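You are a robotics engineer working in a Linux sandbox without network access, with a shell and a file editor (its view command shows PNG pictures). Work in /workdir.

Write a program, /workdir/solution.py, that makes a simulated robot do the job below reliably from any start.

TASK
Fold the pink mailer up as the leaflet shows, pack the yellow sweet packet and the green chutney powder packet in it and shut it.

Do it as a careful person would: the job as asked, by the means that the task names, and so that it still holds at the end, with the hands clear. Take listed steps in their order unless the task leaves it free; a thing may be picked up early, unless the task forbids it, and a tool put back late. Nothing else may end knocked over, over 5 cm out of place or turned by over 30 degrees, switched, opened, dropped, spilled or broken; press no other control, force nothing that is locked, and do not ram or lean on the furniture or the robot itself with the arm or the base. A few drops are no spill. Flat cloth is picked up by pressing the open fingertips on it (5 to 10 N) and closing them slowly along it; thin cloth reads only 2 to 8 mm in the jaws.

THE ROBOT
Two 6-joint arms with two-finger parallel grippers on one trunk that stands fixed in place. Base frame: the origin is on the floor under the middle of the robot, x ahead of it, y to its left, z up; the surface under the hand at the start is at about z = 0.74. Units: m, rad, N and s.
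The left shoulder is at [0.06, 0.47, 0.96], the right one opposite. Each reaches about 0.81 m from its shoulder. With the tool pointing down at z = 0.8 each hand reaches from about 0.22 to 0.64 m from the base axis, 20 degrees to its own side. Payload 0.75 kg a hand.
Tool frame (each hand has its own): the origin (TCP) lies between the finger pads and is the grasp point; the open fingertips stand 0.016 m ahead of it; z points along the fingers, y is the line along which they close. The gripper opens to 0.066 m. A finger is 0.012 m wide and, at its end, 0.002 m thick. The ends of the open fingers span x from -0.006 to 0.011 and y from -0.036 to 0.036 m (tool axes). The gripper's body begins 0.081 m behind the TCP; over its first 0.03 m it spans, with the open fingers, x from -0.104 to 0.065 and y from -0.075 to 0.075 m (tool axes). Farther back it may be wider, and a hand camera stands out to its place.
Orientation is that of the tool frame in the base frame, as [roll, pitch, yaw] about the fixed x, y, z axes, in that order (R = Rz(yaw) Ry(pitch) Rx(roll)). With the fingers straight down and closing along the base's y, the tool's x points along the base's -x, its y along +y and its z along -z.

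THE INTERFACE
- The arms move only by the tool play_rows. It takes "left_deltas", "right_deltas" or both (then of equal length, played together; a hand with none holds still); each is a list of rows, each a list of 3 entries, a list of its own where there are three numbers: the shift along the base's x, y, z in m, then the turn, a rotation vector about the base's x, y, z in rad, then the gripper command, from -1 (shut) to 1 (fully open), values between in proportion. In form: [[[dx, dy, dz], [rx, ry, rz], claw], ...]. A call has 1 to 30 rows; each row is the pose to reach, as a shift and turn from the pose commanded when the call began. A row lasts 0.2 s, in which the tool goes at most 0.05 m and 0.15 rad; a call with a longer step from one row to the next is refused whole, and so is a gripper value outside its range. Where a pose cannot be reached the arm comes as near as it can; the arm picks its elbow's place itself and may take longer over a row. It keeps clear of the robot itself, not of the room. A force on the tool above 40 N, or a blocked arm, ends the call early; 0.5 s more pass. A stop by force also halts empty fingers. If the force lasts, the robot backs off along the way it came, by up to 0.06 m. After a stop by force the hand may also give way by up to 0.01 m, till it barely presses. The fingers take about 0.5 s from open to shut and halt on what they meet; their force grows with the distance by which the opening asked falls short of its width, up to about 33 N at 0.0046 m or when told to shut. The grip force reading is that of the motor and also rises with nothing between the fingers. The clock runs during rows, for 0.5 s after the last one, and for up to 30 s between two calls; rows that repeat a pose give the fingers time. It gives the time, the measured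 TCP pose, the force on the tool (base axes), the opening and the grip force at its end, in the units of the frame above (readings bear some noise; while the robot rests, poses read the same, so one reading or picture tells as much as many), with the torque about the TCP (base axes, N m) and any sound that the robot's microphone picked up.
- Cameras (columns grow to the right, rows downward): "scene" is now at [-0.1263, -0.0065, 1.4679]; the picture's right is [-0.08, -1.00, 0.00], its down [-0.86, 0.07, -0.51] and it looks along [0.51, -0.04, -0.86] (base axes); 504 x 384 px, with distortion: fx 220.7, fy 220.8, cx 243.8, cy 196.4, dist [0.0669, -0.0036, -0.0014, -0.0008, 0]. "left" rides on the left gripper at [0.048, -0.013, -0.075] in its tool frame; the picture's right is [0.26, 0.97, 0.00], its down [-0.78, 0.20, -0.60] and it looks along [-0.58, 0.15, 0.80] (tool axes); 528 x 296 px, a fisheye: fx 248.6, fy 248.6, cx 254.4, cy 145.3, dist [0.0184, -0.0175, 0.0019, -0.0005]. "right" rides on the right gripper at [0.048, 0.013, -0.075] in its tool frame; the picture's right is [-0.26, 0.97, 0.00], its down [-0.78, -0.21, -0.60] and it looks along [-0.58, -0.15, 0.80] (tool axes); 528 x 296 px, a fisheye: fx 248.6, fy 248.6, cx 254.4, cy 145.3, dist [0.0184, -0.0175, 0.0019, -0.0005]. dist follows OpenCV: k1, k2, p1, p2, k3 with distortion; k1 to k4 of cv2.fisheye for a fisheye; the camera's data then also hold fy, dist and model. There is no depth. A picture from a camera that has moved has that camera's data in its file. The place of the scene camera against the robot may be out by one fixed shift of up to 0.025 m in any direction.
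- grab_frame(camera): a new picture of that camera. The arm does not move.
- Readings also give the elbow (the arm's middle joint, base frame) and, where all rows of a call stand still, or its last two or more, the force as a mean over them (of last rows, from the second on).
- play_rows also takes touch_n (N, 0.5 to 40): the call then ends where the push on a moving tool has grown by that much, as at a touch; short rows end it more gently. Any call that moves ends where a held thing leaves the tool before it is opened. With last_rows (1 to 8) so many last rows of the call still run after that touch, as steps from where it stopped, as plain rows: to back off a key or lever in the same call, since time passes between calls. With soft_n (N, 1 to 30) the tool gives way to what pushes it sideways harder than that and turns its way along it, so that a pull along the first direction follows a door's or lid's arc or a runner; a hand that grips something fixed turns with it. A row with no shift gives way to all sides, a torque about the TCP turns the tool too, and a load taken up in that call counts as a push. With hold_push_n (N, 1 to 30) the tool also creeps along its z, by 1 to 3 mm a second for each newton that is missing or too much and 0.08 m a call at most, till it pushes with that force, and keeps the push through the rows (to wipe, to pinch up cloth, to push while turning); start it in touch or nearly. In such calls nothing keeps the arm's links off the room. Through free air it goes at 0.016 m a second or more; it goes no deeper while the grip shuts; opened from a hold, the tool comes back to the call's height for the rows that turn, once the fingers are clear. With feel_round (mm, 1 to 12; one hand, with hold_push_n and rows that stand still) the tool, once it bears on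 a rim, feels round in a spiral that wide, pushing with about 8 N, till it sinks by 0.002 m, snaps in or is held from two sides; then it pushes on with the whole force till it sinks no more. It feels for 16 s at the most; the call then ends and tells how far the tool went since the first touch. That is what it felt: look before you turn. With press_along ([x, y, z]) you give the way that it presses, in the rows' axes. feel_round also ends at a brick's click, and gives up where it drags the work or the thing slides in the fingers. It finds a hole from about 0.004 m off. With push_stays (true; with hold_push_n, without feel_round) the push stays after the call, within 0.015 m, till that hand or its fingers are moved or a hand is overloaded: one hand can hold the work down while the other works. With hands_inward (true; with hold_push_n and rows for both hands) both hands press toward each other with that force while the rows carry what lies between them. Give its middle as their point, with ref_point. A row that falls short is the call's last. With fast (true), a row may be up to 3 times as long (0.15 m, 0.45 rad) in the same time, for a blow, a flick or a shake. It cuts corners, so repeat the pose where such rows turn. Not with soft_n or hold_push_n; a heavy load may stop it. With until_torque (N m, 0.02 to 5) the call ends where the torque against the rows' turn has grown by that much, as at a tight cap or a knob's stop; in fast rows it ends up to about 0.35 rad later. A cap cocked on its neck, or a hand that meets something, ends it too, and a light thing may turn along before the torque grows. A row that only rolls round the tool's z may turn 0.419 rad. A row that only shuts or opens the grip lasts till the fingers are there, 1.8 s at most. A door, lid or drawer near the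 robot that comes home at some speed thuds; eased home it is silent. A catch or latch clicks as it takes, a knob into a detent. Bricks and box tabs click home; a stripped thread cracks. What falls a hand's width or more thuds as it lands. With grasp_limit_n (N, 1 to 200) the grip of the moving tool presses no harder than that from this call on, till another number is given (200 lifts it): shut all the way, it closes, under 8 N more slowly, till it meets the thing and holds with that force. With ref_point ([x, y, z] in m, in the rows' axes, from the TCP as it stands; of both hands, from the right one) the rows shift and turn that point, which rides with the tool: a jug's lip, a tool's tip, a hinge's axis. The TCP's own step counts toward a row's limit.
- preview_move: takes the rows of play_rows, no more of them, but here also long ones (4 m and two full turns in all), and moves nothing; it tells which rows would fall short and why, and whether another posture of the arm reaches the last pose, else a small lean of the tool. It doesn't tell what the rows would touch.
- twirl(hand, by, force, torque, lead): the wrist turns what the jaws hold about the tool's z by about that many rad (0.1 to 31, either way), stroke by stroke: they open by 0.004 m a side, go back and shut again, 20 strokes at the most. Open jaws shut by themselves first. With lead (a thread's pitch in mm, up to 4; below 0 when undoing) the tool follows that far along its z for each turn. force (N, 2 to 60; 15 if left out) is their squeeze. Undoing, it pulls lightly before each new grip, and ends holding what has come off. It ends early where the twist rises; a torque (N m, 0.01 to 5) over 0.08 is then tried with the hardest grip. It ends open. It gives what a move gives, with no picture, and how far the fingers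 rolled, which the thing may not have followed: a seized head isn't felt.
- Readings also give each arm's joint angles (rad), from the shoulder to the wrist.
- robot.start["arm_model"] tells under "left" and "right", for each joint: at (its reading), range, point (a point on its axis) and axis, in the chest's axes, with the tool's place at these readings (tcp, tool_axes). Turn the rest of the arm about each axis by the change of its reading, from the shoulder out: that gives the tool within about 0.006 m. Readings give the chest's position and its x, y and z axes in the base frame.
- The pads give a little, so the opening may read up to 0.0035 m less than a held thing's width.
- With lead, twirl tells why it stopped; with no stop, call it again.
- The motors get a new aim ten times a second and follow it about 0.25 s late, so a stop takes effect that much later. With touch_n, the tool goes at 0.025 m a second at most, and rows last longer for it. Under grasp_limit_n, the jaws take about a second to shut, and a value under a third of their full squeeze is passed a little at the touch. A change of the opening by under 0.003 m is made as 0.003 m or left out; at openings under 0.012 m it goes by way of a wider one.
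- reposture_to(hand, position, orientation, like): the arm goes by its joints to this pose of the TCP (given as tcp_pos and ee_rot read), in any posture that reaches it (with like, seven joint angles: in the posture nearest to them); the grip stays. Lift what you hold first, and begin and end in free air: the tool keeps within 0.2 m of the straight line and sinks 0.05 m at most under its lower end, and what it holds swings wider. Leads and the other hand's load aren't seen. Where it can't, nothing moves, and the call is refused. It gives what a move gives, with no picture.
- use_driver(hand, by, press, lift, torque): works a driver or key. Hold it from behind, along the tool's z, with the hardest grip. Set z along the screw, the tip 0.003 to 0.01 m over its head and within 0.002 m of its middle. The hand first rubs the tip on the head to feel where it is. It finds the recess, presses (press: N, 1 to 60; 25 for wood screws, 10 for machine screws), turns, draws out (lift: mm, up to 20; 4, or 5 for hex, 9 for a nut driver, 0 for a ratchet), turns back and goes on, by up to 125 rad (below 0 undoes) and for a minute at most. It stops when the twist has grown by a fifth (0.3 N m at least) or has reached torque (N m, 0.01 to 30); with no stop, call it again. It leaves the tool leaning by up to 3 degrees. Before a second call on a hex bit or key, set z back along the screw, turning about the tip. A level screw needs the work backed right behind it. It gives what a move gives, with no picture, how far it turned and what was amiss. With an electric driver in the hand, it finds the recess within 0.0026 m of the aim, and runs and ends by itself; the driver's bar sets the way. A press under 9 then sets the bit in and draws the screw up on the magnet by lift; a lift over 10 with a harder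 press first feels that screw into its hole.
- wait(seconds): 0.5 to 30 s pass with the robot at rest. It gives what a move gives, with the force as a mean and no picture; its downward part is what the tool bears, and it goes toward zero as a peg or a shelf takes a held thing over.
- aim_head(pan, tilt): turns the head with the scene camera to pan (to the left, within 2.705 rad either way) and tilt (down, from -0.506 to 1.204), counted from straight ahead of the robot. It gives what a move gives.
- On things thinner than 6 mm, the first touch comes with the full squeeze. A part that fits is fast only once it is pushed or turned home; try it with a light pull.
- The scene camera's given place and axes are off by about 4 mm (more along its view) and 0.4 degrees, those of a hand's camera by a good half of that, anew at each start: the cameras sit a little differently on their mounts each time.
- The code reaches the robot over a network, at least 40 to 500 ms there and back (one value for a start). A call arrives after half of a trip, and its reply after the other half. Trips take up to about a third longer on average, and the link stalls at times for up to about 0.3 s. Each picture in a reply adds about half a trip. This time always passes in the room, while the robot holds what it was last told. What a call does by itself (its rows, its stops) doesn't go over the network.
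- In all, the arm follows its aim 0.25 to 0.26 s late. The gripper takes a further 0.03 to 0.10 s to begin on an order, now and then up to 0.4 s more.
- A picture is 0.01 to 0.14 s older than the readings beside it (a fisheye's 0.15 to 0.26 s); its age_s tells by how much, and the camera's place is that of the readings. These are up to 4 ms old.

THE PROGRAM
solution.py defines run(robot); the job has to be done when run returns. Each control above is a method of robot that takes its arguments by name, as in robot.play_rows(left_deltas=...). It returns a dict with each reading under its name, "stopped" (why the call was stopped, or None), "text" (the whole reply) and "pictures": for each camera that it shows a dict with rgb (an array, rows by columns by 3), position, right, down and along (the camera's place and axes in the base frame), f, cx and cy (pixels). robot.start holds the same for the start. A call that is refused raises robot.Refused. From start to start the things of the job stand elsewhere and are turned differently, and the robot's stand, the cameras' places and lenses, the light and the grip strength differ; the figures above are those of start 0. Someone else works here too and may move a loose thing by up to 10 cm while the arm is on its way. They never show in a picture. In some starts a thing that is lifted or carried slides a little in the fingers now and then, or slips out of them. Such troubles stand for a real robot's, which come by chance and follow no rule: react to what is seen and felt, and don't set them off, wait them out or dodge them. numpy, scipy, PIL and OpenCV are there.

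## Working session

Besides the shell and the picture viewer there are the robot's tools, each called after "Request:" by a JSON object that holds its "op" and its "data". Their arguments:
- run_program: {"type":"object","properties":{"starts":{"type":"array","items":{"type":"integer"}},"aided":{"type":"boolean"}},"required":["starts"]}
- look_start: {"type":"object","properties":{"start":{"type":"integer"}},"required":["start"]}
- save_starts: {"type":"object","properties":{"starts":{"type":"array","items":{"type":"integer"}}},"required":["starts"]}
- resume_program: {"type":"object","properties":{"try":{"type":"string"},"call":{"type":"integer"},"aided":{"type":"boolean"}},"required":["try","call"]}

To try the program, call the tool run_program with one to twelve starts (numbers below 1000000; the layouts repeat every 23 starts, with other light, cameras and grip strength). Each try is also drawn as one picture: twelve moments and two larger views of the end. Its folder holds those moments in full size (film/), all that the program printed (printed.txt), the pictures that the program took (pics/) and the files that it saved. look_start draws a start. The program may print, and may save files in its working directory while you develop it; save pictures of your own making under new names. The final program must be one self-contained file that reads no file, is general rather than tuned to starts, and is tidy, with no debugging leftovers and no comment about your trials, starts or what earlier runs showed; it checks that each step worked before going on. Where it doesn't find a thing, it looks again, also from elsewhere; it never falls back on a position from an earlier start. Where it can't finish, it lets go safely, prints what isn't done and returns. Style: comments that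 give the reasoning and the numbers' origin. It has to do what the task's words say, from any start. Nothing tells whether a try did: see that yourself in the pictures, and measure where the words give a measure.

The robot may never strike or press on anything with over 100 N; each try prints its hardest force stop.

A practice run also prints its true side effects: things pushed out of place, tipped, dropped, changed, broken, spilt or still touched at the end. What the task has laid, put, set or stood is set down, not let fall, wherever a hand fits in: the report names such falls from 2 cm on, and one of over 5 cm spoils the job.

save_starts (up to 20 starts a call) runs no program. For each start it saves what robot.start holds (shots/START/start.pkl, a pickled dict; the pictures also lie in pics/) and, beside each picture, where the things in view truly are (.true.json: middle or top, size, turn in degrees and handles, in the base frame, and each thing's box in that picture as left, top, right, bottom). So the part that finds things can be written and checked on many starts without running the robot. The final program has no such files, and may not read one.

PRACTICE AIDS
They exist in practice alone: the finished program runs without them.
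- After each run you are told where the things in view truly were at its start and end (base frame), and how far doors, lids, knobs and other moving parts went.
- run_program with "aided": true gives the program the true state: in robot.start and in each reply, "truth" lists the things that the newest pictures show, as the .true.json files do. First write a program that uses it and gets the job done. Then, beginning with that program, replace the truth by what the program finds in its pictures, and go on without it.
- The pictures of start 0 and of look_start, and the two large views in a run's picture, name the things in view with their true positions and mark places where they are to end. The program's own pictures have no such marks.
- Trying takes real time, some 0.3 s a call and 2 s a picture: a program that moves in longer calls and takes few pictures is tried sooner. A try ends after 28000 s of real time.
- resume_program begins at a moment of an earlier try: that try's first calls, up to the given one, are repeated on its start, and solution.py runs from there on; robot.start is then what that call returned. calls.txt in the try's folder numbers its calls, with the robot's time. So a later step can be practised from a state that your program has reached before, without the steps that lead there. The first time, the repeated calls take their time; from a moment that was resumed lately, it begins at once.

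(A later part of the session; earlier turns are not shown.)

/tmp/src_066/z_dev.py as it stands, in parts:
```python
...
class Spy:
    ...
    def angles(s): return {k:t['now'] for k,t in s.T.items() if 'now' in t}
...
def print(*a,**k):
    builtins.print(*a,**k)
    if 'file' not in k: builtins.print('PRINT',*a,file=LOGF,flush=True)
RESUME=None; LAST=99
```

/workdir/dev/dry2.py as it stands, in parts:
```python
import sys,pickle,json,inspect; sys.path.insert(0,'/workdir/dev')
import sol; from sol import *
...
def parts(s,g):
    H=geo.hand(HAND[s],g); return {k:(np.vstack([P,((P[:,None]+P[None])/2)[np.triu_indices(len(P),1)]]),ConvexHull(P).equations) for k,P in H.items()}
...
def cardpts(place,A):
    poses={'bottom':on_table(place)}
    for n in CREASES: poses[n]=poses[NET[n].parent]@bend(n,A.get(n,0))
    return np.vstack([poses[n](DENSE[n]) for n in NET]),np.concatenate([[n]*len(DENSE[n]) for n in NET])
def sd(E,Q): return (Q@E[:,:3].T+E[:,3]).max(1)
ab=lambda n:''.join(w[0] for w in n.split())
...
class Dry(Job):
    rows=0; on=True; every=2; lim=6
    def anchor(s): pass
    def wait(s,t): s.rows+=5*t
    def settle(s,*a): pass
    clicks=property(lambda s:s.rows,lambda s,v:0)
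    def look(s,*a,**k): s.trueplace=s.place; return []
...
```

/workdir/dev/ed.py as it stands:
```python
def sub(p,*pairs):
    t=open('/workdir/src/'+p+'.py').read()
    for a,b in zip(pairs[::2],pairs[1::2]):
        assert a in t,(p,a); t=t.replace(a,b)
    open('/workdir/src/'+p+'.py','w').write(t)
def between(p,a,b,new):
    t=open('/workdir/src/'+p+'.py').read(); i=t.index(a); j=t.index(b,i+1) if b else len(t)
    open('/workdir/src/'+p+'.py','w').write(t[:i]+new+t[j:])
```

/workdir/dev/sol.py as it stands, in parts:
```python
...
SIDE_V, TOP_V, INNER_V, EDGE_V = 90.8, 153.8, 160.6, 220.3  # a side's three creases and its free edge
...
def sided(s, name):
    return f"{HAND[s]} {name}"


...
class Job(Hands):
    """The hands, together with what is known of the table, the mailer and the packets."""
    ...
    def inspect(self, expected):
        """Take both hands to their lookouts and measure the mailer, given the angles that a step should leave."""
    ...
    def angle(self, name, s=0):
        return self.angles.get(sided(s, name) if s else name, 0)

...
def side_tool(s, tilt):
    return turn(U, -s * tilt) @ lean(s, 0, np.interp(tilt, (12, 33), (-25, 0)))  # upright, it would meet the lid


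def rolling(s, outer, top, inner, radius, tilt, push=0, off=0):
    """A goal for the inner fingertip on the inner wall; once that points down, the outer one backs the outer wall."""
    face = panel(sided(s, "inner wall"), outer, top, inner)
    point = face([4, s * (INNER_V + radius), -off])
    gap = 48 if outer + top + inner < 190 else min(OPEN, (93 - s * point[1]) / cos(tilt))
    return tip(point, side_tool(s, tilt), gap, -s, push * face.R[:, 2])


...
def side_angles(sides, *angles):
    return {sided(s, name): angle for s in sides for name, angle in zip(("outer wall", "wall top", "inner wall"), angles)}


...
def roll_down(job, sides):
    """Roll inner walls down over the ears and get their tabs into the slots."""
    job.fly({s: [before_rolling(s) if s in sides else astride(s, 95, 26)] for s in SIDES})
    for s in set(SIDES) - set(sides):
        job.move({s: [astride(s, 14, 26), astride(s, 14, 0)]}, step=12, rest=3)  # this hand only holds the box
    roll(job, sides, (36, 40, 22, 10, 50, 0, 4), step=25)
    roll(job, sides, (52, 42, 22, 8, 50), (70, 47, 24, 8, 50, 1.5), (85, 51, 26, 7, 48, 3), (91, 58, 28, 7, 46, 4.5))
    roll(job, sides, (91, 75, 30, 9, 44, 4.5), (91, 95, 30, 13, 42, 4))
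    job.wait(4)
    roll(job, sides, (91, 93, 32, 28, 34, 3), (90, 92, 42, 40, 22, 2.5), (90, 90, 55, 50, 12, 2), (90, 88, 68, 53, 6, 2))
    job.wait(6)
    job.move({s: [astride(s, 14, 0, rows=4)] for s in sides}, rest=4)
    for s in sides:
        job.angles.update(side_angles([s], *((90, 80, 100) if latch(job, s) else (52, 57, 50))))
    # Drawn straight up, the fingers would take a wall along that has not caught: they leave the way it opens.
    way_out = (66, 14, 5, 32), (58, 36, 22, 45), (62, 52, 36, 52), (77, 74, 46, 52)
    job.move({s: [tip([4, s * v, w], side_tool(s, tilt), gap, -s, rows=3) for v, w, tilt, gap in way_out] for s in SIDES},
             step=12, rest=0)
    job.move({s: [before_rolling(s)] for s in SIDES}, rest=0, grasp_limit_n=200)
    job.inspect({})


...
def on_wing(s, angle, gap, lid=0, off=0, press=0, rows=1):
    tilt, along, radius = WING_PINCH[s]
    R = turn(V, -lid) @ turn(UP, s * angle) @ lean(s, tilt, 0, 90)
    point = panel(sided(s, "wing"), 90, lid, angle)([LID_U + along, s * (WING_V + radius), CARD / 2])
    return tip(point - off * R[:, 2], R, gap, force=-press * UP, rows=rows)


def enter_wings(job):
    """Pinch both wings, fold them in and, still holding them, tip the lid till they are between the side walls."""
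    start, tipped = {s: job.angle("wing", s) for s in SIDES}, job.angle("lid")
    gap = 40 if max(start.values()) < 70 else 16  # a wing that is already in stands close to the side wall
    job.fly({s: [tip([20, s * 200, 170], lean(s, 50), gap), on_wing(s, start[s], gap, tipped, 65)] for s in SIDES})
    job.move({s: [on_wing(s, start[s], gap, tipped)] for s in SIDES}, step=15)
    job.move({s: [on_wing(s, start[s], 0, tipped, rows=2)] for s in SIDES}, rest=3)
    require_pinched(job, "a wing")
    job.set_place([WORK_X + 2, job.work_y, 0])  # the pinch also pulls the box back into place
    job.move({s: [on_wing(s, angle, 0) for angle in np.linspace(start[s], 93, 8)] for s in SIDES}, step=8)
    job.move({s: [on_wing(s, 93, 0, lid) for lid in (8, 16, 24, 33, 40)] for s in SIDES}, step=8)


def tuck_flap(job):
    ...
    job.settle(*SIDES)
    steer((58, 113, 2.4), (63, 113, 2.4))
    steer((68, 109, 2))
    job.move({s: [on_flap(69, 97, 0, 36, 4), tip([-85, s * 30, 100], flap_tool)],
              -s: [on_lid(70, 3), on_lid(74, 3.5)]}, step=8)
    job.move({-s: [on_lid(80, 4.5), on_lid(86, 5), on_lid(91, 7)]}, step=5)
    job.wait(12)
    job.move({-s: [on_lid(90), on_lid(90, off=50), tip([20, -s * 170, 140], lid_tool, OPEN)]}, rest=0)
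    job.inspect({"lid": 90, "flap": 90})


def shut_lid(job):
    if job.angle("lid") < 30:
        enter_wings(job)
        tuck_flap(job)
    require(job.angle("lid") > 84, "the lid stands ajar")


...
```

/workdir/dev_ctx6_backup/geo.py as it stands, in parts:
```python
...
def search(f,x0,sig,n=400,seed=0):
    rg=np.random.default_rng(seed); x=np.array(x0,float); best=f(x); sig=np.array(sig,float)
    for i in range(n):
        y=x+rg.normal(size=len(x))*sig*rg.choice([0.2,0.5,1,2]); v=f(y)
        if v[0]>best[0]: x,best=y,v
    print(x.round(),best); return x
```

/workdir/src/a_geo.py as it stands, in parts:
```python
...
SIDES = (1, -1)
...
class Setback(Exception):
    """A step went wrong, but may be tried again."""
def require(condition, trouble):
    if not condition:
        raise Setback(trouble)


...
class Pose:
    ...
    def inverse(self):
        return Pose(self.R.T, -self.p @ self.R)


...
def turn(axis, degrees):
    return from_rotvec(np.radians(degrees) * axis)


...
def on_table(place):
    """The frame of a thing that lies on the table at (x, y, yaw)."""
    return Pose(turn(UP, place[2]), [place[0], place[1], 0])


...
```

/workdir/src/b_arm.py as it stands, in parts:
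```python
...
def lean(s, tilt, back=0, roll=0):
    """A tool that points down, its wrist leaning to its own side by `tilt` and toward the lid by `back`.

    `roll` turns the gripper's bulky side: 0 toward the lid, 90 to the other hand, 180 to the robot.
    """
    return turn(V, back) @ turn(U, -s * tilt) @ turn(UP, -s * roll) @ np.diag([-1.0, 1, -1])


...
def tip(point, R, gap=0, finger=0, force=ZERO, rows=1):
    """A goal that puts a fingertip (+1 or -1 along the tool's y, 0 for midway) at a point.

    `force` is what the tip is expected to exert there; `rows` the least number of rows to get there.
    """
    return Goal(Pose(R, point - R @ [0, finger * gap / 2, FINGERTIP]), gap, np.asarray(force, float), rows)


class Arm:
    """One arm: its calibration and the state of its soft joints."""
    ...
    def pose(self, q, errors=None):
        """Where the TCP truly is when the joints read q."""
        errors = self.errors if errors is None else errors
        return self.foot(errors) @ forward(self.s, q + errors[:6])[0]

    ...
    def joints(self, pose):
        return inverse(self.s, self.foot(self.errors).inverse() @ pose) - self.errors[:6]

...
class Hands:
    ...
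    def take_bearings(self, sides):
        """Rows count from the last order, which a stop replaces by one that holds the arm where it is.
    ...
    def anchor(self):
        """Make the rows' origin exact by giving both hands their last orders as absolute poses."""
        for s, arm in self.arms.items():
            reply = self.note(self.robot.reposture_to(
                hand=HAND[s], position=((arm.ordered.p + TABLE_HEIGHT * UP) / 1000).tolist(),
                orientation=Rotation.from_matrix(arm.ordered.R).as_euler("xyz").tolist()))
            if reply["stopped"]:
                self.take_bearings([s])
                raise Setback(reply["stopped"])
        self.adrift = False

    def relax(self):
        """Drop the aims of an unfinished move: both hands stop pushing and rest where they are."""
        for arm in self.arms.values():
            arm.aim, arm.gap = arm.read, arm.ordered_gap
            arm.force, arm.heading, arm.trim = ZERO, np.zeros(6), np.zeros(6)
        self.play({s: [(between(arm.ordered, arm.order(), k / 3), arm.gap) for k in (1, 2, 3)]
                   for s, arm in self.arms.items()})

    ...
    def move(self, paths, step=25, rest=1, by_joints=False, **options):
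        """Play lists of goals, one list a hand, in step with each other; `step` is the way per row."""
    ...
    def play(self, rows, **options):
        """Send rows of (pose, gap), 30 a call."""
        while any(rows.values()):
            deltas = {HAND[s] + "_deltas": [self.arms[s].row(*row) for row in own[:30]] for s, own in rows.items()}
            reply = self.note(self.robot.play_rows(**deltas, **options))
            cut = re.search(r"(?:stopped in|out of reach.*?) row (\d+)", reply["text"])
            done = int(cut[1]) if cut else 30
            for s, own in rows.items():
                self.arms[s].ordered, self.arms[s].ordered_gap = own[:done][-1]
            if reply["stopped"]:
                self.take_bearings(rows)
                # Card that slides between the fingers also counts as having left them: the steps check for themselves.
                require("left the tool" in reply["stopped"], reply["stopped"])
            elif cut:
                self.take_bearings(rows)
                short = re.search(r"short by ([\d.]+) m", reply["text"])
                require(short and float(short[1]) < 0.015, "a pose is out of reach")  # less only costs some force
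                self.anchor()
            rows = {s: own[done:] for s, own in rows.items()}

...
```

```bash
cd /workdir && cat > /tmp/e.py <<'EOF'
import sys; sys.path.insert(0,'/workdir/dev')
from ed import *
between('b_arm','            cut = re.search','            rows = {s: own[done:]','''            stop = re.search(r"stopped in row (\\d+)", reply["text"])
            short = re.search(r"out of reach.*?row (\\d+).*?short by ([\\d.]+) m", reply["text"])
            done = int((stop or short)[1]) if stop or short else 30
            for s, own in rows.items():
                reached = own[:done - 1 if short else done]
                if reached:
                    self.arms[s].ordered, self.arms[s].ordered_gap = reached[-1]
            if reply["stopped"]:
                self.take_bearings(rows)
                # Card that slides between the fingers also counts as having left them; the steps check their grips.
                require("left the tool" in reply["stopped"], reply["stopped"])
            elif short:
                self.anchor()
                require(float(short[2]) < 0.015, "a pose is out of reach")  # a near miss only costs some force
''')
sub('b_arm','''absolute poses."""
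        for s, arm''','''absolute poses."""
        self.adrift = True
        for s, arm''')
EOF
python3 /tmp/e.py; ./mk2 z_dev zz; sed -n 40,100p dev/dry2.py
```

```text
            for h in rows:
                pose,S=P[h]; L=HAND[h][0].upper(); q=s.arms[h].joints(pose)
                for n,v in dict(q2=1.22-inverse(h,rows[h][i][0])[1],elbow=q[2]-0.7,q5=2.95-abs(q[3]),sing=q[4]-0.25,q6=2.15-q[4],q7=3-abs(q[5])).items(): flag(L+'.'+n,100*v,0)
                O=pose.inverse()(P[-h][0](np.vstack([p for p,_ in P[-h][1].values()])))
                if s.flying and s.place is not None: Cl=pose.inverse()(C); near=(abs(Cl-[-20,0,-100])<[110,95,140]).all(1); Cl=Cl[near]
                for k,(pts,E) in S.items():
                    w=pose(pts)
                    if k[0]!='f' or s.flying: flag(f'{L}.{k}/tab',w[:,2].min(),s.lim)
                    w2=rows[h][i][0](pts); flag(f'{L}.{k}/PLAT',np.maximum(w2[:,0]-180,w2[:,2]-93).min(),25)
                    if s.leaflet_x: flag(f'{L}.{k}/LEAF',np.maximum(s.leaflet_x+1.0*w[:,2]-w[:,0],abs(w[:,1]-s.y0)-200).min(),10)
                    flag(f'{L}.{k}/OTHER',sd(E,O).min(),15)
                    if s.flying and s.place is not None and len(Cl): d=sd(E,Cl); flag(f'{L}.{k}/{ab(names[near][d.argmin()])}',d.min(),10)
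        for h in rows: a=s.arms[h]; a.read=a.aim; a.width=max(rows[h][-1][1],50 if 'pa' in s.stepname or 'clear' in s.stepname else 0)
        f=[f for f in inspect.stack(0) if f.filename.endswith('sol.py') and f.function not in('move','fly')][:2]
        key=('~' if s.flying else ' ')+'<'.join(f'{x.function}:{x.lineno-x.frame.f_code.co_firstlineno}' for x in f)
        for k,v in W.items(): OUT.setdefault(key,{}).setdefault(k,[]).append((v,TAG[0]))
OUT={}; TAG=['']
order0=Arm.order; J=[None]
def order(a):
    if J[0] and hasattr(J[0],'aims'): J[0].aims[a.s].append(a.aim)
    return order0(a)
Arm.order=order; Eyes.sight_blank=lambda *a:True; Eyes.calibrate=lambda e,p:p
view0=Eyes.view
class HV:
    def __init__(s,h): s.h=h
    masks={c:np.ones((9,9),bool) for c in('yellow','green')}
    def project(s,P): return np.ones(P.shape[:-1]+(2,))
    def find_packet(s,p,*a): return J[0].seen_at[s.h],1
Eyes.view=lambda e,s=0: HV(s) if s else view0(e)
def dry(k,first=0,last=99,at=None):
    job=J[0]=Dry(Fake(k)); job.y0=np.load('/workdir/dev/poses.npy')[k%23][1]*1000; job.setbacks=0
    for i,(name,step,*a) in enumerate(STEPS[:last+1]):
        job.on=i>=first; job.stepname=step.__name__; r=job.rows
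        if at and job.on: job.set_place(at); job.on=False; job.inspect({}); job.on=True
        try: step(job,*a)
        except Setback as e: print('SETBACK',e)
        if i==0: job.leaflet_x=max(job.leaflet_x,596,job.place[0]+285); at or print('==',k,job.place.round(),job.work_y,job.leaflet_x,[p[1] for p in job.parking.values()])
    return job
def report():
    for key,W in OUT.items(): print(key,' '.join(f'{k}:{min(v)[0]:.0f}[{"".join(dict.fromkeys(t for _,t in sorted(v)))}]' for k,v in W.items()))
if __name__=='__main__':
    for n,k in enumerate(eval(sys.argv[1])):
        TAG[0]='abcdefghijklmnopqrstuvwxyz'[n]
        dry(k,int(sys.argv[2]),int(sys.argv[3])) if isinstance(k,int) else dry(3,int(sys.argv[2]),int(sys.argv[3]),k)
    report()
```

```bash
cd /workdir && python3 - <<'EOF'
t=open('dev/dry2.py').read()
t=t.replace("    def anchor(s): pass\n","    def anchor(s): pass\n    def relax(s):\n        for a in s.arms.values(): a.aim=a.read\n").replace("'clear' in s.stepname else 0","'clear' in s.stepname else 2")
open('dev/dry2.py','w').write(t)
EOF
python3 dev/dry2.py "[(390,0,0),(399,58,3)]" 12 12; python3 dev/dry2.py "[(390,0,0),(380,0,4)]" 7 7;  python3 dev/dry2.py "[(390,0,0)]" 16 16
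```

```text
~right_back_wall:5<roll_sides:7 R.elbow:-14[b]
 hold:2<right_back_wall:6 R.elbow:-7[b]
 right_back_wall:11<roll_sides:7 R.elbow:-7[b]
 roll:1<roll_down:9 L.sing:-0[b]
 fold_ear:13<fold_ears:8 L.rail/PLAT:17[b]
 fold_ear:14<fold_ears:8 L.rail/PLAT:19[b]
SETBACK the yellow packet has slid in the jaws
SETBACK the green packet has slid in the jaws
 enter_wings:9<shut_lid:2 L.rail/OTHER:4[a] R.rail/OTHER:5[a]
 enter_wings:10<shut_lid:2 L.rail/OTHER:4[a] R.rail/OTHER:5[a]
 tuck_flap:20<shut_lid:3 R.rail/OTHER:11[a] L.rail/OTHER:11[a]
 tuck_flap:22<shut_lid:3 R.rail/OTHER:12[a]
 tuck_flap:26<shut_lid:3 L.d405/OTHER:-1[a] L.cam/PLAT:22[a]
~tuck_flap:27<shut_lid:3 L.f+/lw:4[a]
```

Request:
{"op": "resume_program", "data": {"try": "066_start58", "call": 319, "aided": true}}

```text
start 58: the program ran to its end; ended at 905 s after 57 calls; force stops 0; side effects: none; picture: runs/068_start58/film.png
truly, at the start (base frame, m): pink mailer middle [0.305, 0.051, 0.741], turned -93.0 degrees; yellow sweet packet middle [0.401, 0.285, 0.751], turned -81.0 degrees; pink mailer inside top [0.309, 0.051, 0.743], turned -93.0 degrees; green chutney powder packet middle [0.438, -0.18, 0.749], turned 158.0 degrees; pink mailer right outer wall middle [0.299, -0.071, 0.741], turned to -0.0 degrees (shut 90.0, open 0.0); pink mailer right wall top middle [0.297, -0.106, 0.741], turned to 0.0 degrees (shut 90.0, open 0.0); pink mailer right back ear middle [0.386, -0.065, 0.741], turned to 0.0 degrees (shut 90.0, open 0.0); pink mailer right inner wall middle [0.296, -0.14, 0.741], turned to 0.0 degrees (shut 90.0, open 0.0); pink mailer left wall top middle [0.312, 0.208, 0.741], turned to 0.0 degrees (shut 90.0, open 0.0); pink mailer left inner wall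 middle [0.314, 0.242, 0.741], turned to 0.0 degrees (shut 90.0, open 0.0); pink mailer left outer wall middle [0.311, 0.173, 0.741], turned to -0.0 degrees (shut 90.0, open 0.0); pink mailer left back ear middle [0.397, 0.159, 0.741], turned to 0.0 degrees (shut 90.0, open 0.0); pink mailer right front ear middle [0.213, -0.057, 0.741], turned to -0.0 degrees (shut 90.0, open 0.0); pink mailer right lid wing middle [0.475, -0.06, 0.741], turned to 0.0 degrees (shut 90.0, open 0.0); pink mailer back wall middle [0.393, 0.047, 0.741], turned to -0.0 degrees (shut 90.0, open 0.0); pink mailer left front ear middle [0.224, 0.167, 0.741], turned to -0.0 degrees (shut 90.0, open 0.0)
truly, at the end (base frame, m): pink mailer middle [0.39, 0.004, 0.741], turned -94.0 degrees; yellow sweet packet middle [0.585, 0.313, 0.751], turned 180.0 degrees; pink mailer inside top [0.394, 0.004, 0.743], turned -94.0 degrees; green chutney powder packet middle [0.585, -0.234, 0.749], turned 180.0 degrees; pink mailer right lid wing middle [0.441, -0.102, 0.86], turned to 0.0 degrees (shut 90.0, open 0.0); pink mailer left lid wing middle [0.451, 0.103, 0.86], turned to 8.7 degrees (shut 90.0, open 0.0); pink mailer right wall top middle [0.384, -0.083, 0.805], turned to 87.4 degrees (shut 90.0, open 0.0); pink mailer left wall top middle [0.396, 0.092, 0.805], turned to 89.3 degrees (shut 90.0, open 0.0); pink mailer right outer wall middle [0.384, -0.086, 0.773], turned to 89.6 degrees (shut 90.0, open 0.0); pink mailer left outer wall middle [0.397, 0.095, 0.773], turned to 89.6 degrees (shut 90.0, open 0.0); pink mailer right inner wall middle [0.385, -0.079, 0.774], turned to 91.9 degrees (shut 90.0, open 0.0); pink mailer left inner wall middle [0.396, 0.088, 0.774], turned to 90.1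 degrees (shut 90.0, open 0.0); pink mailer left front ear middle [0.365, 0.094, 0.772], turned to 89.5 degrees (shut 90.0, open 0.0); pink mailer tuck flap middle [0.448, 0.0, 0.942], turned to 0.0 degrees (shut 90.0, open 0.0); pink mailer lid middle [0.448, 0.0, 0.859], turned to 0.3 degrees (shut 90.0, open 0.0); pink mailer front wall middle [0.334, 0.008, 0.773], turned to 89.8 degrees (shut 90.0, open 0.0)
truly, parts that move: pink mailer right outer wall turns from 90 (shut) to 0 (open) degrees: -0 at the start, -4.1 to 90.6 on the way, 89.6 at the end; pink mailer right wall top turns from 90 (shut) to 0 (open) degrees: 0 at the start, 0 to 98.7 on the way, 87.4 at the end; pink mailer right back ear turns from 90 (shut) to 0 (open) degrees: 0 at the start, -54.3 to 146.4 on the way, 89.5 at the end; pink mailer right inner wall turns from 90 (shut) to 0 (open) degrees: 0 at the start, -0.1 to 107.8 on the way, 91.9 at the end; pink mailer left wall top turns from 90 (shut) to 0 (open) degrees: 0 at the start, 0 to 90.9 on the way, 89.3 at the end; pink mailer left inner wall turns from 90 (shut) to 0 (open) degrees: 0 at the start, 0 to 106.2 on the way, 90.1 at the end; pink mailer left outer wall turns from 90 (shut) to 0 (open) degrees: -0 at the start, -0.1 to 90.5 on the way, 89.6 at the end; pink mailer left back ear turns from 90 (shut) to 0 (open) degrees: 0 at the start, -51.8 to 152.8 on the way, 89.5 at the end
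paused at 13 376
```

```bash
cd /workdir && awk '/roll_down/{f=1} f' runs/068*/log.txt | cut -c1-190
```

```text
337 roll_down:2 L(3,241,104) e(-1,0,-1) F1 g49 R(6,-242,104) e(2,-1,-1) F1 g48 
338 roll_down:5 L(3,163,36) e(-1,0,-1) F3 g49 R(4,-163,36) e(0,0,-1) F3 g48 
339 roll_down:6 L(5,94,52) e(1,0,-0) F9 g50 R(4,-97,50) e(0,-3,-3) F9 g49 row=90 rwt=74 rbe=90 riw=9 lwt=49 liw=48 low=90 M=(393,0,2)
340 roll_down:7 L(9,84,49) e(5,2,1) F8 g30 R(9,-86,49) e(5,-4,1) F9 g30 row=88 rwt=99 rbe=89 riw=18 lwt=68 liw=61 low=84 lbe=90 lfe=89 M=(394,0,2)
341 wait 4 liw=62 low=85 lbe=89
342 roll_down:9 L(7,81,15) e(3,4,-0) F3 g32 R(7,-82,13) e(3,-5,-2) F4 g32 row=89 rwt=98 rbe=90 riw=62 lwt=91 liw=73 low=89 rfe=90 lfe=90 M=(394,-1,2)
343 wait 6 rbe=89 riw=63
344 roll_down:11 L(5,86,15) e(1,-1,1) F1 g8 R(6,-87,14) e(2,0,-0) F3 g9 row=90 rwt=72 rbe=90 riw=108 lwt=74 liw=106 low=90 lbe=90 bw=87 M=(393,1,2)
345 latch:4 L(5,86,15) e(1,-1,1) F3 g9 
346 latch:5 L(5,85,7) e(1,-2,1) F14 g10 rwt=73 riw=107 lwt=80 liw=101 M=(393,0,2)
347 latch:6 L(5,85,9) e(1,-2,2) F3 g18 rwt=74 riw=106 liw=99 tilt=1
348 latch:9 L(5,86,14) e(1,-1,0) F4 g18 rwt=75 riw=105 tilt=2
  >> heard: click, click
349 latch:4 L(4,86,14) e(0,-1,0) F4 g9 rwt=76 riw=104 lwt=81 liw=100 M=(392,1,2)
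350 latch:5 L(2,86,7) e(-2,-1,1) F20 g9 riw=105 bw=88 M=(391,1,2)
351 latch:6 L(4,86,8) e(0,-2,1) F1 g18 rwt=77 riw=104 lwt=80 liw=99
352 latch:4 R(4,-87,14) e(0,1,-0) F4 g9 tilt=1
  >> heard: click, click
353 latch:5 R(6,-85,13) e(2,2,7) F24 g9 rwt=80 riw=100 M=(392,2,2)
354 latch:6 R(4,-84,8) e(0,3,1) F3 g18 riw=99 bw=89 M=(393,2,2)
355 roll_down:16 L(5,95,56) e(1,0,0) F5 g52 R(6,-94,56) e(2,1,0) F4 g52 M=(397,4,-4)
356 roll_down:18 L(4,241,104) e(0,1,-1) F3 g48 R(6,-241,104) e(2,0,-1) F4 g48 
357 inspect:3 L(-10,215,150) e(0,0,0) F1 g65 R(-10,-215,149) e(0,0,-1) F2 g64 
361 LOOK (397.2,4.7,-3.8) err(0.2,0.3,0.2) bw89 l0 f1 lw9 rw0 lbe107/90 rbe93/90 fw89 rfe89 lfe93/90 row88 rwt78 riw100 low88 lwt79 liw100 mis 2/16891 9/13558 95/3475 0.4s 
362 press_home:5 L(-2,84,100) e(-2,-2,0) F4 g0 
363 press_home:6 L(-1,84,73) e(-1,-2,1) F2 g0 
364 press_home:7 L(-1,85,67) e(-1,-1,1) F18 g0 lwt=89 liw=90
365 press_home:8 L(-2,84,101) e(-2,-2,-0) F2 g0 M=(396,6,-3)
366 press_home:9 L(-9,216,150) e(1,1,-0) F4 g66 
367 press_home:5 R(-1,-85,99) e(-1,1,-1) F5 g0 
368 press_home:6 R(0,-84,73) e(0,2,1) F2 g0 
369 press_home:7 R(1,-85,65) e(1,1,-1) F17 g0 rwt=87 riw=92
370 press_home:8 R(-1,-86,100) e(-1,0,-1) F2 g0 M=(395,3,-4)
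371 press_home:9 R(-8,-215,150) e(2,0,-0) F4 g66 
372 inspect:3 L(-9,215,150) e(1,0,-0) F3 g66 R(-8,-214,150) e(2,1,0) F5 g66 
376 LOOK (395.7,4.1,-3.9) err(0.8,0.7,0.1) bw89 l0 f1 lw9 rw-0 lbe107/90 rbe93/90 fw89 rfe89 lfe93/90 row88 rwt79/87 riw90 low88 lwt82/89 liw90 mis 7/14325 5/15792 106/3470 0.3s 
== 13 pack the left packet @376 t=903
PRINT paused at 13 376
```

```bash
cd /workdir && cat > /tmp/t.py <<'EOF'
import sys; sys.path.insert(0,'/workdir/dev')
from dry2 import *
A={'front wall':90,'back wall':90,'lid':1,'left wing':12}|{sided(s,e+' ear'):90 for s in SIDES for e in('front','back')}|side_angles(SIDES,90,80,100)
C,names=cardpts((0,0,0),A)
def chk(g,s=1):
    S=parts(s,2*int(g.gap/2)); Cl=g.pose.inverse()(C); o={}
    for k,(pts,E) in S.items():
        d=sd(E,Cl)
        for n in set(names[d<6]): o[k+'/'+ab(n)]=round(d[names==n].min())
    return o
for back0 in(0,-8):
  def st(s,tilt): return turn(U, -s * tilt) @ lean(s, 0, np.interp(tilt, (12, 33), (-25, back0)))
  W=np.array([(66, 14, 5, 32), (58, 36, 22, 45), (62, 52, 36, 52), (77, 74, 46, 52)],float)
  for a,b in zip(W,W[1:]):
    for x in(0.5,1):
        v,w,t,g=a+x*(b-a); G=tip([4,v,w],st(1,t),g,-1); print(v,w,t,g,chk(G),Arm(1).joints(on_table((390,0,0))@G.pose)[4].round(2))
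for stg in((91, 95, 30, 13, 42, 4),(91, 93, 32, 28, 34, 3), (90, 92, 42, 40, 22, 2.5), (90, 90, 55, 50, 12, 2)): print(stg,chk(rolling(1,*stg)))
EOF
python3 /tmp/t.py
```

```text
62.0 25.0 13.5 38.5 {'d405/lw': 4} 0.38
58.0 36.0 22.0 45.0 {'d405/lw': 6} 0.34
60.0 44.0 29.0 48.5 {} 0.46
62.0 52.0 36.0 52.0 {'mot/lw': 3} 0.57
69.5 63.0 41.0 52.0 {} 0.61
77.0 74.0 46.0 52.0 {} 0.66
62.0 25.0 13.5 38.5 {'d405/lw': 4} 0.37
58.0 36.0 22.0 45.0 {'f+/low': 6} 0.26
60.0 44.0 29.0 48.5 {} 0.3
62.0 52.0 36.0 52.0 {} 0.38
69.5 63.0 41.0 52.0 {} 0.44
77.0 74.0 46.0 52.0 {} 0.52
(91, 95, 30, 13, 42, 4) {'f+/liw': 6, 'f+/lfe': 4, 'f+/low': 2, 'f+/lbe': 4, 'f-/lwt': 4, 'f-/liw': 4}
(91, 93, 32, 28, 34, 3) {'f+/lfe': 5, 'f+/low': 2, 'f+/lbe': 5, 'mot/lw': 0}
(90, 92, 42, 40, 22, 2.5) {'f+/lfe': 4, 'f+/low': 1, 'f+/lbe': 4, 'd405/lw': 6}
(90, 90, 55, 50, 12, 2) {'f+/lfe': 5, 'f+/low': 1, 'f+/lbe': 4, 'd405/l': 4, 'd405/lw': 3}
```

```bash
cd /workdir && cat > /tmp/e.py <<'EOF'
import sys; sys.path.insert(0,'/workdir/dev')
from ed import *
sub('i_body','face([4, s * (INNER_V + radius), -off])','face([0, s * (INNER_V + radius), -off])','tip([4, s * v, w], side_tool(s, tilt), gap, -s, rows=3)','tip([-5, s * v, w], side_tool(s, tilt), gap, -s, rows=3)')
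EOF
python3 /tmp/e.py; cat > src/zz.py <<'EOF'
LAST=99; RESUME=['066']
Job.boxed=True; Job.adrift=False
_tf=tuck_flap; N=[0]
def tuck_flap(job):
    N[0]+=1
    if N[0]==1: raise Setback('pretended')
    _tf(job)
EOF
./mk2 z_dev zz
```

```text
(no output)
```

Request:
{"op": "resume_program", "data": {"try": "066_start64", "call": 403, "aided": true}}

```text
start 64: the program ran to its end; ended at 1186 s after 81 calls; force stops 0; side effects: none; picture: runs/069_start64/film.png
truly, at the start (base frame, m): pink mailer middle [0.284, 0.007, 0.741], turned -108.0 degrees; yellow sweet packet middle [0.485, 0.227, 0.751], turned 29.0 degrees; pink mailer inside top [0.288, 0.006, 0.743], turned -108.0 degrees; green chutney powder packet middle [0.461, -0.256, 0.749], turned -53.0 degrees; pink mailer left inner wall middle [0.344, 0.189, 0.741], turned to 0.0 degrees (shut 90.0, open 0.0); pink mailer left wall top middle [0.333, 0.157, 0.741], turned to 0.0 degrees (shut 90.0, open 0.0); pink mailer right lid wing middle [0.418, -0.145, 0.741], turned to 0.0 degrees (shut 90.0, open 0.0); pink mailer right back ear middle [0.331, -0.126, 0.741], turned to 0.0 degrees (shut 90.0, open 0.0); pink mailer left outer wall middle [0.322, 0.124, 0.741], turned to -0.0 degrees (shut 90.0, open 0.0); pink mailer left back ear middle [0.401, 0.087, 0.741], turned to 0.0 degrees (shut 90.0, open 0.0); pink mailer left front ear middle [0.237, 0.141, 0.741], turned to -0.0 degrees (shut 90.0, open 0.0); pink mailer right wall top middle [0.235, -0.142, 0.741], turned to 0.0 degrees (shut 90.0, open 0.0); pink mailer right outer wall middle [0.246, -0.109, 0.741], turned to -0.0 degrees (shut 90.0, open 0.0); pink mailer right inner wall middle [0.224, -0.175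, 0.741], turned to 0.0 degrees (shut 90.0, open 0.0); pink mailer lid middle [0.45, -0.047, 0.741], turned to -0.0 degrees (shut 90.0, open 0.0); pink mailer back wall middle [0.368, -0.02, 0.741], turned to -0.0 degrees (shut 90.0, open 0.0)
truly, at the end (base frame, m): pink mailer middle [0.394, 0.013, 0.741], turned -93.0 degrees; yellow sweet packet middle [0.394, 0.045, 0.754], turned -3.0 degrees; pink mailer inside top [0.398, 0.012, 0.743], turned -93.0 degrees; green chutney powder packet middle [0.4, -0.017, 0.752], turned -2.0 degrees; pink mailer right lid wing middle [0.411, -0.082, 0.851], turned to 53.5 degrees (shut 90.0, open 0.0); pink mailer left lid wing middle [0.42, 0.105, 0.851], turned to 51.7 degrees (shut 90.0, open 0.0); pink mailer right wall top middle [0.39, -0.075, 0.805], turned to 89.5 degrees (shut 90.0, open 0.0); pink mailer left wall top middle [0.399, 0.1, 0.804], turned to 92.1 degrees (shut 90.0, open 0.0); pink mailer right outer wall middle [0.39, -0.078, 0.773], turned to 89.6 degrees (shut 90.0, open 0.0); pink mailer left outer wall middle [0.399, 0.104, 0.773], turned to 89.6 degrees (shut 90.0, open 0.0); pink mailer right inner wall middle [0.39, -0.071, 0.774], turned to 89.8 degrees (shut 90.0, open 0.0); pink mailer left front ear middle [0.367, 0.102, 0.772], turned to 89.5 degrees (shut 90.0, open 0.0); pink mailer left inner wall middle [0.398, 0.096, 0.773], turned to 87.2 degrees (shut 90.0, open 0.0); pink mailer tuck flap middle [0.388, 0.013, 0.914], turned to 60.1 degrees (shut 90.0, open 0.0); pink mailer lid middle [0.433, 0.011, 0.857], turned to 18.4 degrees (shut 90.0, open 0.0); pink mailer front wall middle [0.338, 0.015, 0.773], turned to 89.6 degrees (shut 90.0, open 0.0)
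truly, parts that move: pink mailer left inner wall turns from 90 (shut) to 0 (open) degrees: 0 at the start, 0 to 109.2 on the way, 87.2 at the end; pink mailer left wall top turns from 90 (shut) to 0 (open) degrees: 0 at the start, 0 to 99.5 on the way, 92.1 at the end; pink mailer right lid wing turns from 90 (shut) to 0 (open) degrees: 0 at the start, -0.4 to 92.5 on the way, 53.5 at the end; pink mailer right back ear turns from 90 (shut) to 0 (open) degrees: 0 at the start, -54.8 to 143.2 on the way, 89.5 at the end; pink mailer left outer wall turns from 90 (shut) to 0 (open) degrees: -0 at the start, -0.1 to 90.6 on the way, 89.6 at the end; pink mailer left back ear turns from 90 (shut) to 0 (open) degrees: 0 at the start, -52.4 to 145.4 on the way, 89.5 at the end; pink mailer left front ear turns from 90 (shut) to 0 (open) degrees: -0 at the start, -59.4 to 152.1 on the way, 89.5 at the end; pink mailer right wall top turns from 90 (shut) to 0 (open) degrees: 0 at the start, 0 to 99.1 on the way, 89.5 at the end
Trying to shut the lid: pretended.
Trying to shut the lid: the jaws have missed a wing.
Trying to shut the lid: the jaws have missed a wing.
Trying to shut the lid: the jaws have missed a wing.
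Trying to shut the lid: the jaws have missed a wing.
FAILED 16 shut the lid gave up
```

```bash
cd /workdir && cat runs/069*/log.txt | sed -E 's/ lbe[^ ]+ .* liw[-0-9\/]+ mis/ mis/; s/ [YG]=[^ ]+//g' | cut -c1-170 | grep -v "settle\|inspect\|step_aside" | head -70
```

```text
  >> taken
== 15 bend the flap @403 t=935
404 bend_flap:11 L(57,151,209) e(1,1,-0) F2 g40 R(56,-149,211) e(0,1,2) F3 g40 liw=87 lwt=92 rbe=90 low=90 lbe=90 lfe=90 rwt=90 row=90 riw=90 bw=89 rfe=90 lw=10 fw=90 M=(
405 bend_flap:12 L(56,59,210) e(0,0,1) F3 g40 R(54,-58,210) e(-2,1,1) F3 g40 
406 bend_flap:13 L(56,59,210) e(0,0,1) F5 g2 R(55,-57,209) e(-1,2,1) F4 g2 M=(396,2,-3)
407 bend_flap:15 L(23,59,164) e(1,0,-2) F6 g2 R(23,-58,164) e(1,1,-1) F6 g2 lw=2 f=104 M=(397,1,-2)
408 wait 8 
409 bend_flap:17 L(27,150,190) e(1,0,-1) F4 g24 R(27,-150,190) e(1,0,-0) F3 g24 lw=8 f=61
414 LOOK (396.9,2.0,-2.6) err(0.3,0.6,-0.4) bw89 l0 f62 lw9 rw0 mis 112/11902 58/12285 582/2219 1.8s 
== 16 shut the lid @414 t=972
415 enter_wings:4 L(45,151,194) e(0,0,-1) F3 g42 R(54,-144,166) e(-2,0,-1) F3 g39 
416 enter_wings:5 L(51,122,135) e(1,1,-3) F3 g42 R(55,-112,110) e(-1,1,1) F4 g39 
417 enter_wings:6 L(52,121,135) e(2,0,-2) F1 g2 R(56,-111,110) e(0,1,1) F3 g2 lw=9 M=(398,2,-3)
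418 enter_wings:9 L(13,77,136) e(-2,0,-1) F3 g2 R(24,-76,111) e(0,2,1) F4 g2 rw=92 lw=92 M=(392,1,0)
419 enter_wings:10 L(-22,78,92) e(1,1,-2) F1 g2 R(3,-75,80) e(0,2,2) F3 g2 l=38 f=60 M=(395,1,0)
PRINT Trying to shut the lid: pretended.
420 relax:5 L(-22,78,92) e(0,0,0) F1 g2 R(2,-76,80) e(0,0,0) F1 g2
421 withdraw:7 L(-87,77,129) e(-1,1,-1) F4 g9 bw=91 lw=87
422 withdraw:9 L(-10,217,148) e(0,2,-2) F3 g64 
423 withdraw:7 R(-63,-74,129) e(0,0,-1) F5 g10 rw=54 l=18 lw=52 M=(391,7,-3)
424 withdraw:9 R(-10,-214,149) e(0,1,-1) F3 g66 
431 LOOK (391.5,7.6,-3.1) err(0.9,0.2,-0.3) bw89 l21 f60 lw9/52 rw54 mis 86/11298 92/9302 81/1492 13.6s 
432 enter_wings:4 L(0,151,183) e(1,0,1) F4 g39 R(-31,-116,141) e(-2,2,0) F1 g40 
433 enter_wings:5 L(25,122,131) e(0,1,1) F4 g39 R(14,-96,97) e(-1,3,0) F4 g40 
434 enter_wings:6 L(26,121,132) e(2,0,2) F2 g0 R(16,-95,98) e(0,3,1) F2 g2 rw=55 l=19
PRINT Trying to shut the lid: the jaws have missed a wing.
435 relax:5 L(25,122,132) e(-1,0,-0) F2 g0 R(16,-96,98) e(0,0,0) F0 g2 l=18
436 withdraw:7 L(0,154,190) e(1,0,2) F4 g8 l=19 M=(390,7,-3)
437 withdraw:9 L(-9,218,151) e(1,3,1) F3 g66 
438 withdraw:7 R(-31,-113,147) e(1,2,2) F3 g10 rw=54
439 withdraw:9 R(-9,-214,150) e(1,1,0) F2 g66 
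446 LOOK (390.8,8.2,-2.8) err(1.2,0.8,-0.1) bw91 l19 f60 lw5/52 rw54 mis 160/10566 52/9644 80/1493 5.8s 
447 enter_wings:4 L(8,152,188) e(0,0,2) F4 g40 R(-27,-116,140) e(0,1,-3) F2 g40 
448 enter_wings:5 L(30,122,134) e(0,0,1) F3 g40 R(16,-98,100) e(-1,1,2) F3 g40 
449 enter_wings:6 L(31,121,135) e(1,0,3) F2 g0 R(16,-96,100) e(0,3,2) F2 g2 rw=55 l=18 M=(391,8,-2) tilt=1
PRINT Trying to shut the lid: the jaws have missed a wing.
450 relax:5 L(30,122,134) e(-1,0,-1) F2 g0 R(16,-97,99) e(0,-1,-1) F2 g2 rw=54 M=(390,7,-3)
451 withdraw:7 L(10,155,194) e(2,1,2) F3 g9 
452 withdraw:9 L(-7,214,150) e(3,-1,-0) F3 g66 l=19 bw=90
453 withdraw:7 R(-28,-114,151) e(2,2,2) F4 g9 
454 withdraw:9 R(-11,-215,152) e(-1,0,2) F3 g66 
461 LOOK (391.3,8.0,-3.0) err(1.7,0.6,-0.2) bw89 l22/19 f59 lw5/52 rw54 mis 127/10475 71/9660 84/1498 4.9s 
462 enter_wings:4 L(3,152,183) e(1,0,0) F4 g39 R(-30,-116,140) e(-1,2,0) F1 g40 
463 enter_wings:5 L(26,123,130) e(0,1,-1) F3 g39 R(15,-97,98) e(0,2,2) F3 g40 
464 enter_wings:6 L(27,122,131) e(1,1,0) F2 g0 R(15,-96,99) e(0,3,2) F5 g2 rw=55
PRINT Trying to shut the lid: the jaws have missed a wing.
465 relax:5 L(26,122,131) e(-1,0,-0) F1 g0 R(16,-96,99) e(0,0,0) F1 g2 
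466 withdraw:7 L(2,156,189) e(1,1,2) F3 g9 
467 withdraw:9 L(-9,217,150) e(1,2,0) F3 g66 
468 withdraw:7 R(-32,-113,147) e(0,3,1) F4 g10 rw=54
469 withdraw:9 R(-9,-215,150) e(1,0,0) F2 g66 
476 LOOK (390.6,8.3,-2.8) err(1.0,0.9,-0.0) bw91 l19 f60 lw5/52 rw54 mis 149/10356 57/9521 87/1493 7.3s 
477 enter_wings:4 L(8,152,188) e(1,0,3) F3 g40 R(-27,-115,145) e(-1,2,1) F1 g39 
478 enter_wings:5 L(28,120,131) e(-1,-1,-1) F3 g40 R(17,-98,100) e(1,1,2) F3 g39 
479 enter_wings:6 L(27,118,131) e(-1,-3,-1) F4 g0 R(17,-96,100) e(1,3,2) F3 g2 
PRINT Trying to shut the lid: the jaws have missed a wing.
480 relax:5 L(28,119,131) e(0,0,0) F1 g0 R(17,-96,101) e(0,0,0) F1 g2 l=18
481 withdraw:7 L(3,151,192) e(-1,0,3) F4 g8 
482 withdraw:9 L(-11,218,151) e(-1,3,1) F4 g66 
483 withdraw:7 R(-28,-115,150) e(1,1,1) F4 g10 
484 withdraw:9 R(-10,-214,152) e(0,1,2) F2 g66 
FAILED gave up
PRINT FAILED 16 shut the lid gave up
```

```bash
cd /workdir && cat > /tmp/e.py <<'EOF'
import sys; sys.path.insert(0,'/workdir/dev')
from ed import *
sub('j_lid','''    job.move({s: [on_wing(s, 93, 0, lid) for''','''    job.angles.update({"left wing": 54, "right wing": 54})  # where they would spring back to
    job.move({s: [on_wing(s, 93, 0, lid) for''',
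'''    job.inspect({"lid": 90, "flap": 90})''','''    job.inspect({"lid": 90, "flap": 90})''')
EOF
python3 /tmp/e.py; ./mk2 z_dev zz
```

```text
(no output)
```

Request:
{"op": "resume_program", "data": {"try": "066_start64", "call": 403, "aided": true}}

```text
start 64: the program ran to its end; ended at 1114 s after 61 calls; force stops 0; side effects: none; picture: runs/070_start64/film.png
truly, at the start (base frame, m): pink mailer middle [0.284, 0.007, 0.741], turned -108.0 degrees; yellow sweet packet middle [0.485, 0.227, 0.751], turned 29.0 degrees; pink mailer inside top [0.288, 0.006, 0.743], turned -108.0 degrees; green chutney powder packet middle [0.461, -0.256, 0.749], turned -53.0 degrees; pink mailer left inner wall middle [0.344, 0.189, 0.741], turned to 0.0 degrees (shut 90.0, open 0.0); pink mailer left wall top middle [0.333, 0.157, 0.741], turned to 0.0 degrees (shut 90.0, open 0.0); pink mailer right lid wing middle [0.418, -0.145, 0.741], turned to 0.0 degrees (shut 90.0, open 0.0); pink mailer right back ear middle [0.331, -0.126, 0.741], turned to 0.0 degrees (shut 90.0, open 0.0); pink mailer left outer wall middle [0.322, 0.124, 0.741], turned to -0.0 degrees (shut 90.0, open 0.0); pink mailer left back ear middle [0.401, 0.087, 0.741], turned to 0.0 degrees (shut 90.0, open 0.0); pink mailer left front ear middle [0.237, 0.141, 0.741], turned to -0.0 degrees (shut 90.0, open 0.0); pink mailer right wall top middle [0.235, -0.142, 0.741], turned to 0.0 degrees (shut 90.0, open 0.0); pink mailer right outer wall middle [0.246, -0.109, 0.741], turned to -0.0 degrees (shut 90.0, open 0.0); pink mailer right inner wall middle [0.224, -0.175, 0.741], turned to 0.0 degrees (shut 90.0, open 0.0); pink mailer lid middle [0.45, -0.047, 0.741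], turned to -0.0 degrees (shut 90.0, open 0.0); pink mailer back wall middle [0.368, -0.02, 0.741], turned to -0.0 degrees (shut 90.0, open 0.0)
truly, at the end (base frame, m): pink mailer right wall top middle [0.395, -0.082, 0.805], turned to 89.5 degrees (shut 90.0, open 0.0); pink mailer left wall top middle [0.393, 0.094, 0.804], turned to 92.1 degrees (shut 90.0, open 0.0); pink mailer right outer wall middle [0.395, -0.085, 0.773], turned to 89.6 degrees (shut 90.0, open 0.0); pink mailer left outer wall middle [0.393, 0.097, 0.773], turned to 89.6 degrees (shut 90.0, open 0.0); pink mailer right inner wall middle [0.395, -0.078, 0.774], turned to 89.9 degrees (shut 90.0, open 0.0); pink mailer left inner wall middle [0.393, 0.09, 0.773], turned to 87.3 degrees (shut 90.0, open 0.0); pink mailer lid middle [0.395, 0.006, 0.802], turned to 91.2 degrees (shut 90.0, open 0.0); pink mailer front wall middle [0.337, 0.005, 0.773], turned to 89.2 degrees (shut 90.0, open 0.0); leaflet middle [0.701, -0.003, 0.873], turned -91.0 degrees
truly, parts that move: pink mailer left inner wall turns from 90 (shut) to 0 (open) degrees: 0 at the start, 0 to 87.3 on the way, 87.3 at the end; pink mailer left wall top turns from 90 (shut) to 0 (open) degrees: 0 at the start, 0 to 92.1 on the way, 92.1 at the end; pink mailer right lid wing turns from 90 (shut) to 0 (open) degrees: 0 at the start, -0.5 to 92.8 on the way, 89 at the end; pink mailer right back ear turns from 90 (shut) to 0 (open) degrees: 0 at the start, 0 to 0 on the way, 0 at the end; pink mailer left outer wall turns from 90 (shut) to 0 (open) degrees: -0 at the start, -0 to 89.6 on the way, 89.6 at the end; pink mailer left back ear turns from 90 (shut) to 0 (open) degrees: 0 at the start, 0 to 0 on the way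, 0 at the end; pink mailer left front ear turns from 90 (shut) to 0 (open) degrees: -0 at the start, -0 to 89.5 on the way, 89.5 at the end; pink mailer right wall top turns from 90 (shut) to 0 (open) degrees: 0 at the start, 0 to 89.5 on the way, 89.5 at the end
Trying to shut the lid: pretended.
done {'liw': 87, 'lwt': 92, 'rw': 89, 'rbe': 90, 'low': 90, 'lbe': 90, 'lfe': 90, 'rwt': 90, 'row': 90, 'riw': 90, 'l': 91, 'bw': 91, 'rfe': 90, 'lw': 89, 'f': 88, 'fw': 89}
```

```bash
cd /workdir && awk '/pretended/{f=1} f' runs/070*/log.txt | sed -E 's/ lbe[^ ]+ .* liw[-0-9\/]+ mis/ mis/; s/ [YG]=[^ ]+//g' | cut -c1-170 | grep -v "inspect\|step_aside\|withdraw" | head -40
```

```text
PRINT Trying to shut the lid: pretended.
420 relax:5 L(-21,78,91) e(0,0,0) F2 g2 R(2,-76,80) e(0,0,-0) F1 g2 l=38 lw=92 M=(396,1,-0)
431 LOOK (393.0,6.7,-1.8) err(0.5,0.3,-0.2) bw91 l20 f60 lw54 rw55 mis 77/11265 55/9801 34/1507 2.0s 
432 enter_wings:4 L(-40,122,168) e(2,-1,0) F3 g39 R(-29,-115,147) e(-1,2,4) F3 g39 
433 enter_wings:5 L(1,105,122) e(1,1,0) F3 g39 R(15,-96,98) e(-1,3,0) F3 g39 
434 enter_wings:6 L(1,104,122) e(0,0,0) F3 g2 R(16,-95,99) e(0,4,1) F2 g2 rw=54 lw=53 M=(395,7,-2)
435 enter_wings:9 L(12,76,137) e(-2,-1,-0) F4 g2 R(23,-77,110) e(0,0,1) F4 g2 rw=93 l=0 bw=89 lw=91 f=55 M=(389,-2,1)
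436 enter_wings:11 L(-23,78,93) e(-1,0,-0) F1 g2 R(3,-75,78) e(1,2,1) F2 g2 l=39 lw=92 f=54 M=(394,0,1)
437 tuck_flap:20 L(-24,80,92) e(-1,0,0) F4 g2 R(1,-79,74) e(-2,1,-4) F4 g12 rw=88 l=40 lw=88
438 tuck_flap:22 L(-24,80,92) e(-1,0,0) F4 g2 R(-51,-115,148) e(1,1,2) F4 g12 bw=91
439 tuck_flap:23 L(-24,80,92) e(-1,0,0) F4 g2 R(-55,0,177) e(-2,0,-3) F3 g0 
440 tuck_flap:24 L(-24,80,92) e(-1,0,0) F2 g2 R(-50,-1,146) e(1,-1,-1) F2 g0 f=57
441 tuck_flap:25 L(-24,81,90) e(-1,0,-2) F2 g9 R(-49,-1,146) e(1,-1,-1) F3 g0 l=39 lw=87 f=58
442 tuck_flap:26 L(-62,123,152) e(2,0,1) F3 g11 R(-49,-1,146) e(2,-1,-1) F3 g0 f=59
443 tuck_flap:27 L(31,130,140) e(1,0,-0) F3 g66 R(-48,-1,146) e(2,-1,-1) F3 g0 f=60
445 LOOK (393.0,0.8,0.5) err(-0.6,0.4,-0.2) bw91 l39 f62 lw88 rw78/88 mis 14/15288 25/877 0.2s l=38
446 tuck_flap:30 L(60,34,95) e(-1,0,0) F5 g66 R(-49,-2,146) e(2,-1,-1) F3 g0 
447 tuck_flap:31 L(46,4,85) e(3,3,2) F5 g66 R(-49,-2,146) e(2,-1,-1) F3 g0 rw=87 f=62 M=(393,0,1)
448 tuck_flap:32 L(39,1,80) e(1,1,0) F6 g66 R(-55,1,112) e(2,1,2) F4 g0 rw=88 l=48 lw=88 f=90 M=(391,0,0)
449 tuck_flap:33 L(38,1,81) e(1,1,1) F5 g66 R(-42,0,96) e(2,0,1) F6 g0 l=50 f=120 M=(391,0,1)
450 settle:14 L(38,0,80) e(1,0,1) F5 g66 R(-42,0,95) e(2,0,1) F2 g0
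451 settle:14 L(38,-1,81) e(1,-1,1) F4 g66 R(-42,0,95) e(1,0,1) F3 g0 
452 settle:14 L(38,-1,80) e(1,-1,1) F7 g66 R(-44,-1,94) e(0,-1,0) F2 g0 f=118
453 settle:14 L(38,-1,80) e(1,-1,1) F6 g66 R(-44,-1,94) e(0,-1,0) F2 g0 
454 tuck_flap:35 L(33,-1,77) e(-1,-1,2) F7 g66 R(-48,-2,77) e(-1,-2,1) F6 g0 l=61 f=117
455 tuck_flap:36 L(31,-1,75) e(-1,-1,1) F7 g66 R(-53,-1,67) e(-2,-1,-1) F4 g0 l=66 f=111
456 tuck_flap:37 L(37,3,74) e(6,3,3) F6 g66 R(-85,-29,101) e(0,1,1) F4 g0 rw=89 l=69 lw=89 f=104 fw=89 M=(390,0,1)
457 tuck_flap:39 L(28,1,63) e(1,1,0) F8 g66 l=91 f=88
458 wait 12 
459 tuck_flap:41 L(22,171,141) e(2,1,1) F3 g66 
464 LOOK (390.0,0.3,0.6) err(0.5,-0.1,-0.1) bw91 l87/91 f83/88 lw88 rw78/89 mis 6/9834 5/9711 0/1343 0.3s 
DONE
PRINT done {'liw': 87, 'lwt': 92, 'rw': 89, 'rbe': 90, 'low': 90, 'lbe': 90, 'lfe': 90, 'rwt': 90, 'row': 90, 'riw': 90, 'l': 91, 'bw': 91, 'rfe': 90, 'lw': 89, 'f': 88, 
```

```bash
cd /workdir && cat > /tmp/e.py <<'EOF'
import sys; sys.path.insert(0,'/workdir/dev')
from ed import *
sub('j_lid','''    require(job.angle("lid") > 84, "the lid stands ajar")''','''    # With its flap outside the front wall, the lid would rest at 70 degrees and the flap at 46.
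    require(job.angle("lid") > 81 and job.angle("flap") > 70, "the lid stands ajar")''','if job.angle("lid") < 30:','if job.angle("lid") < 42:')
EOF
python3 /tmp/e.py; echo "LAST=99; RESUME=['071']" > src/zz.py; ./mk2 z_dev zz
```

```text
(no output)
```

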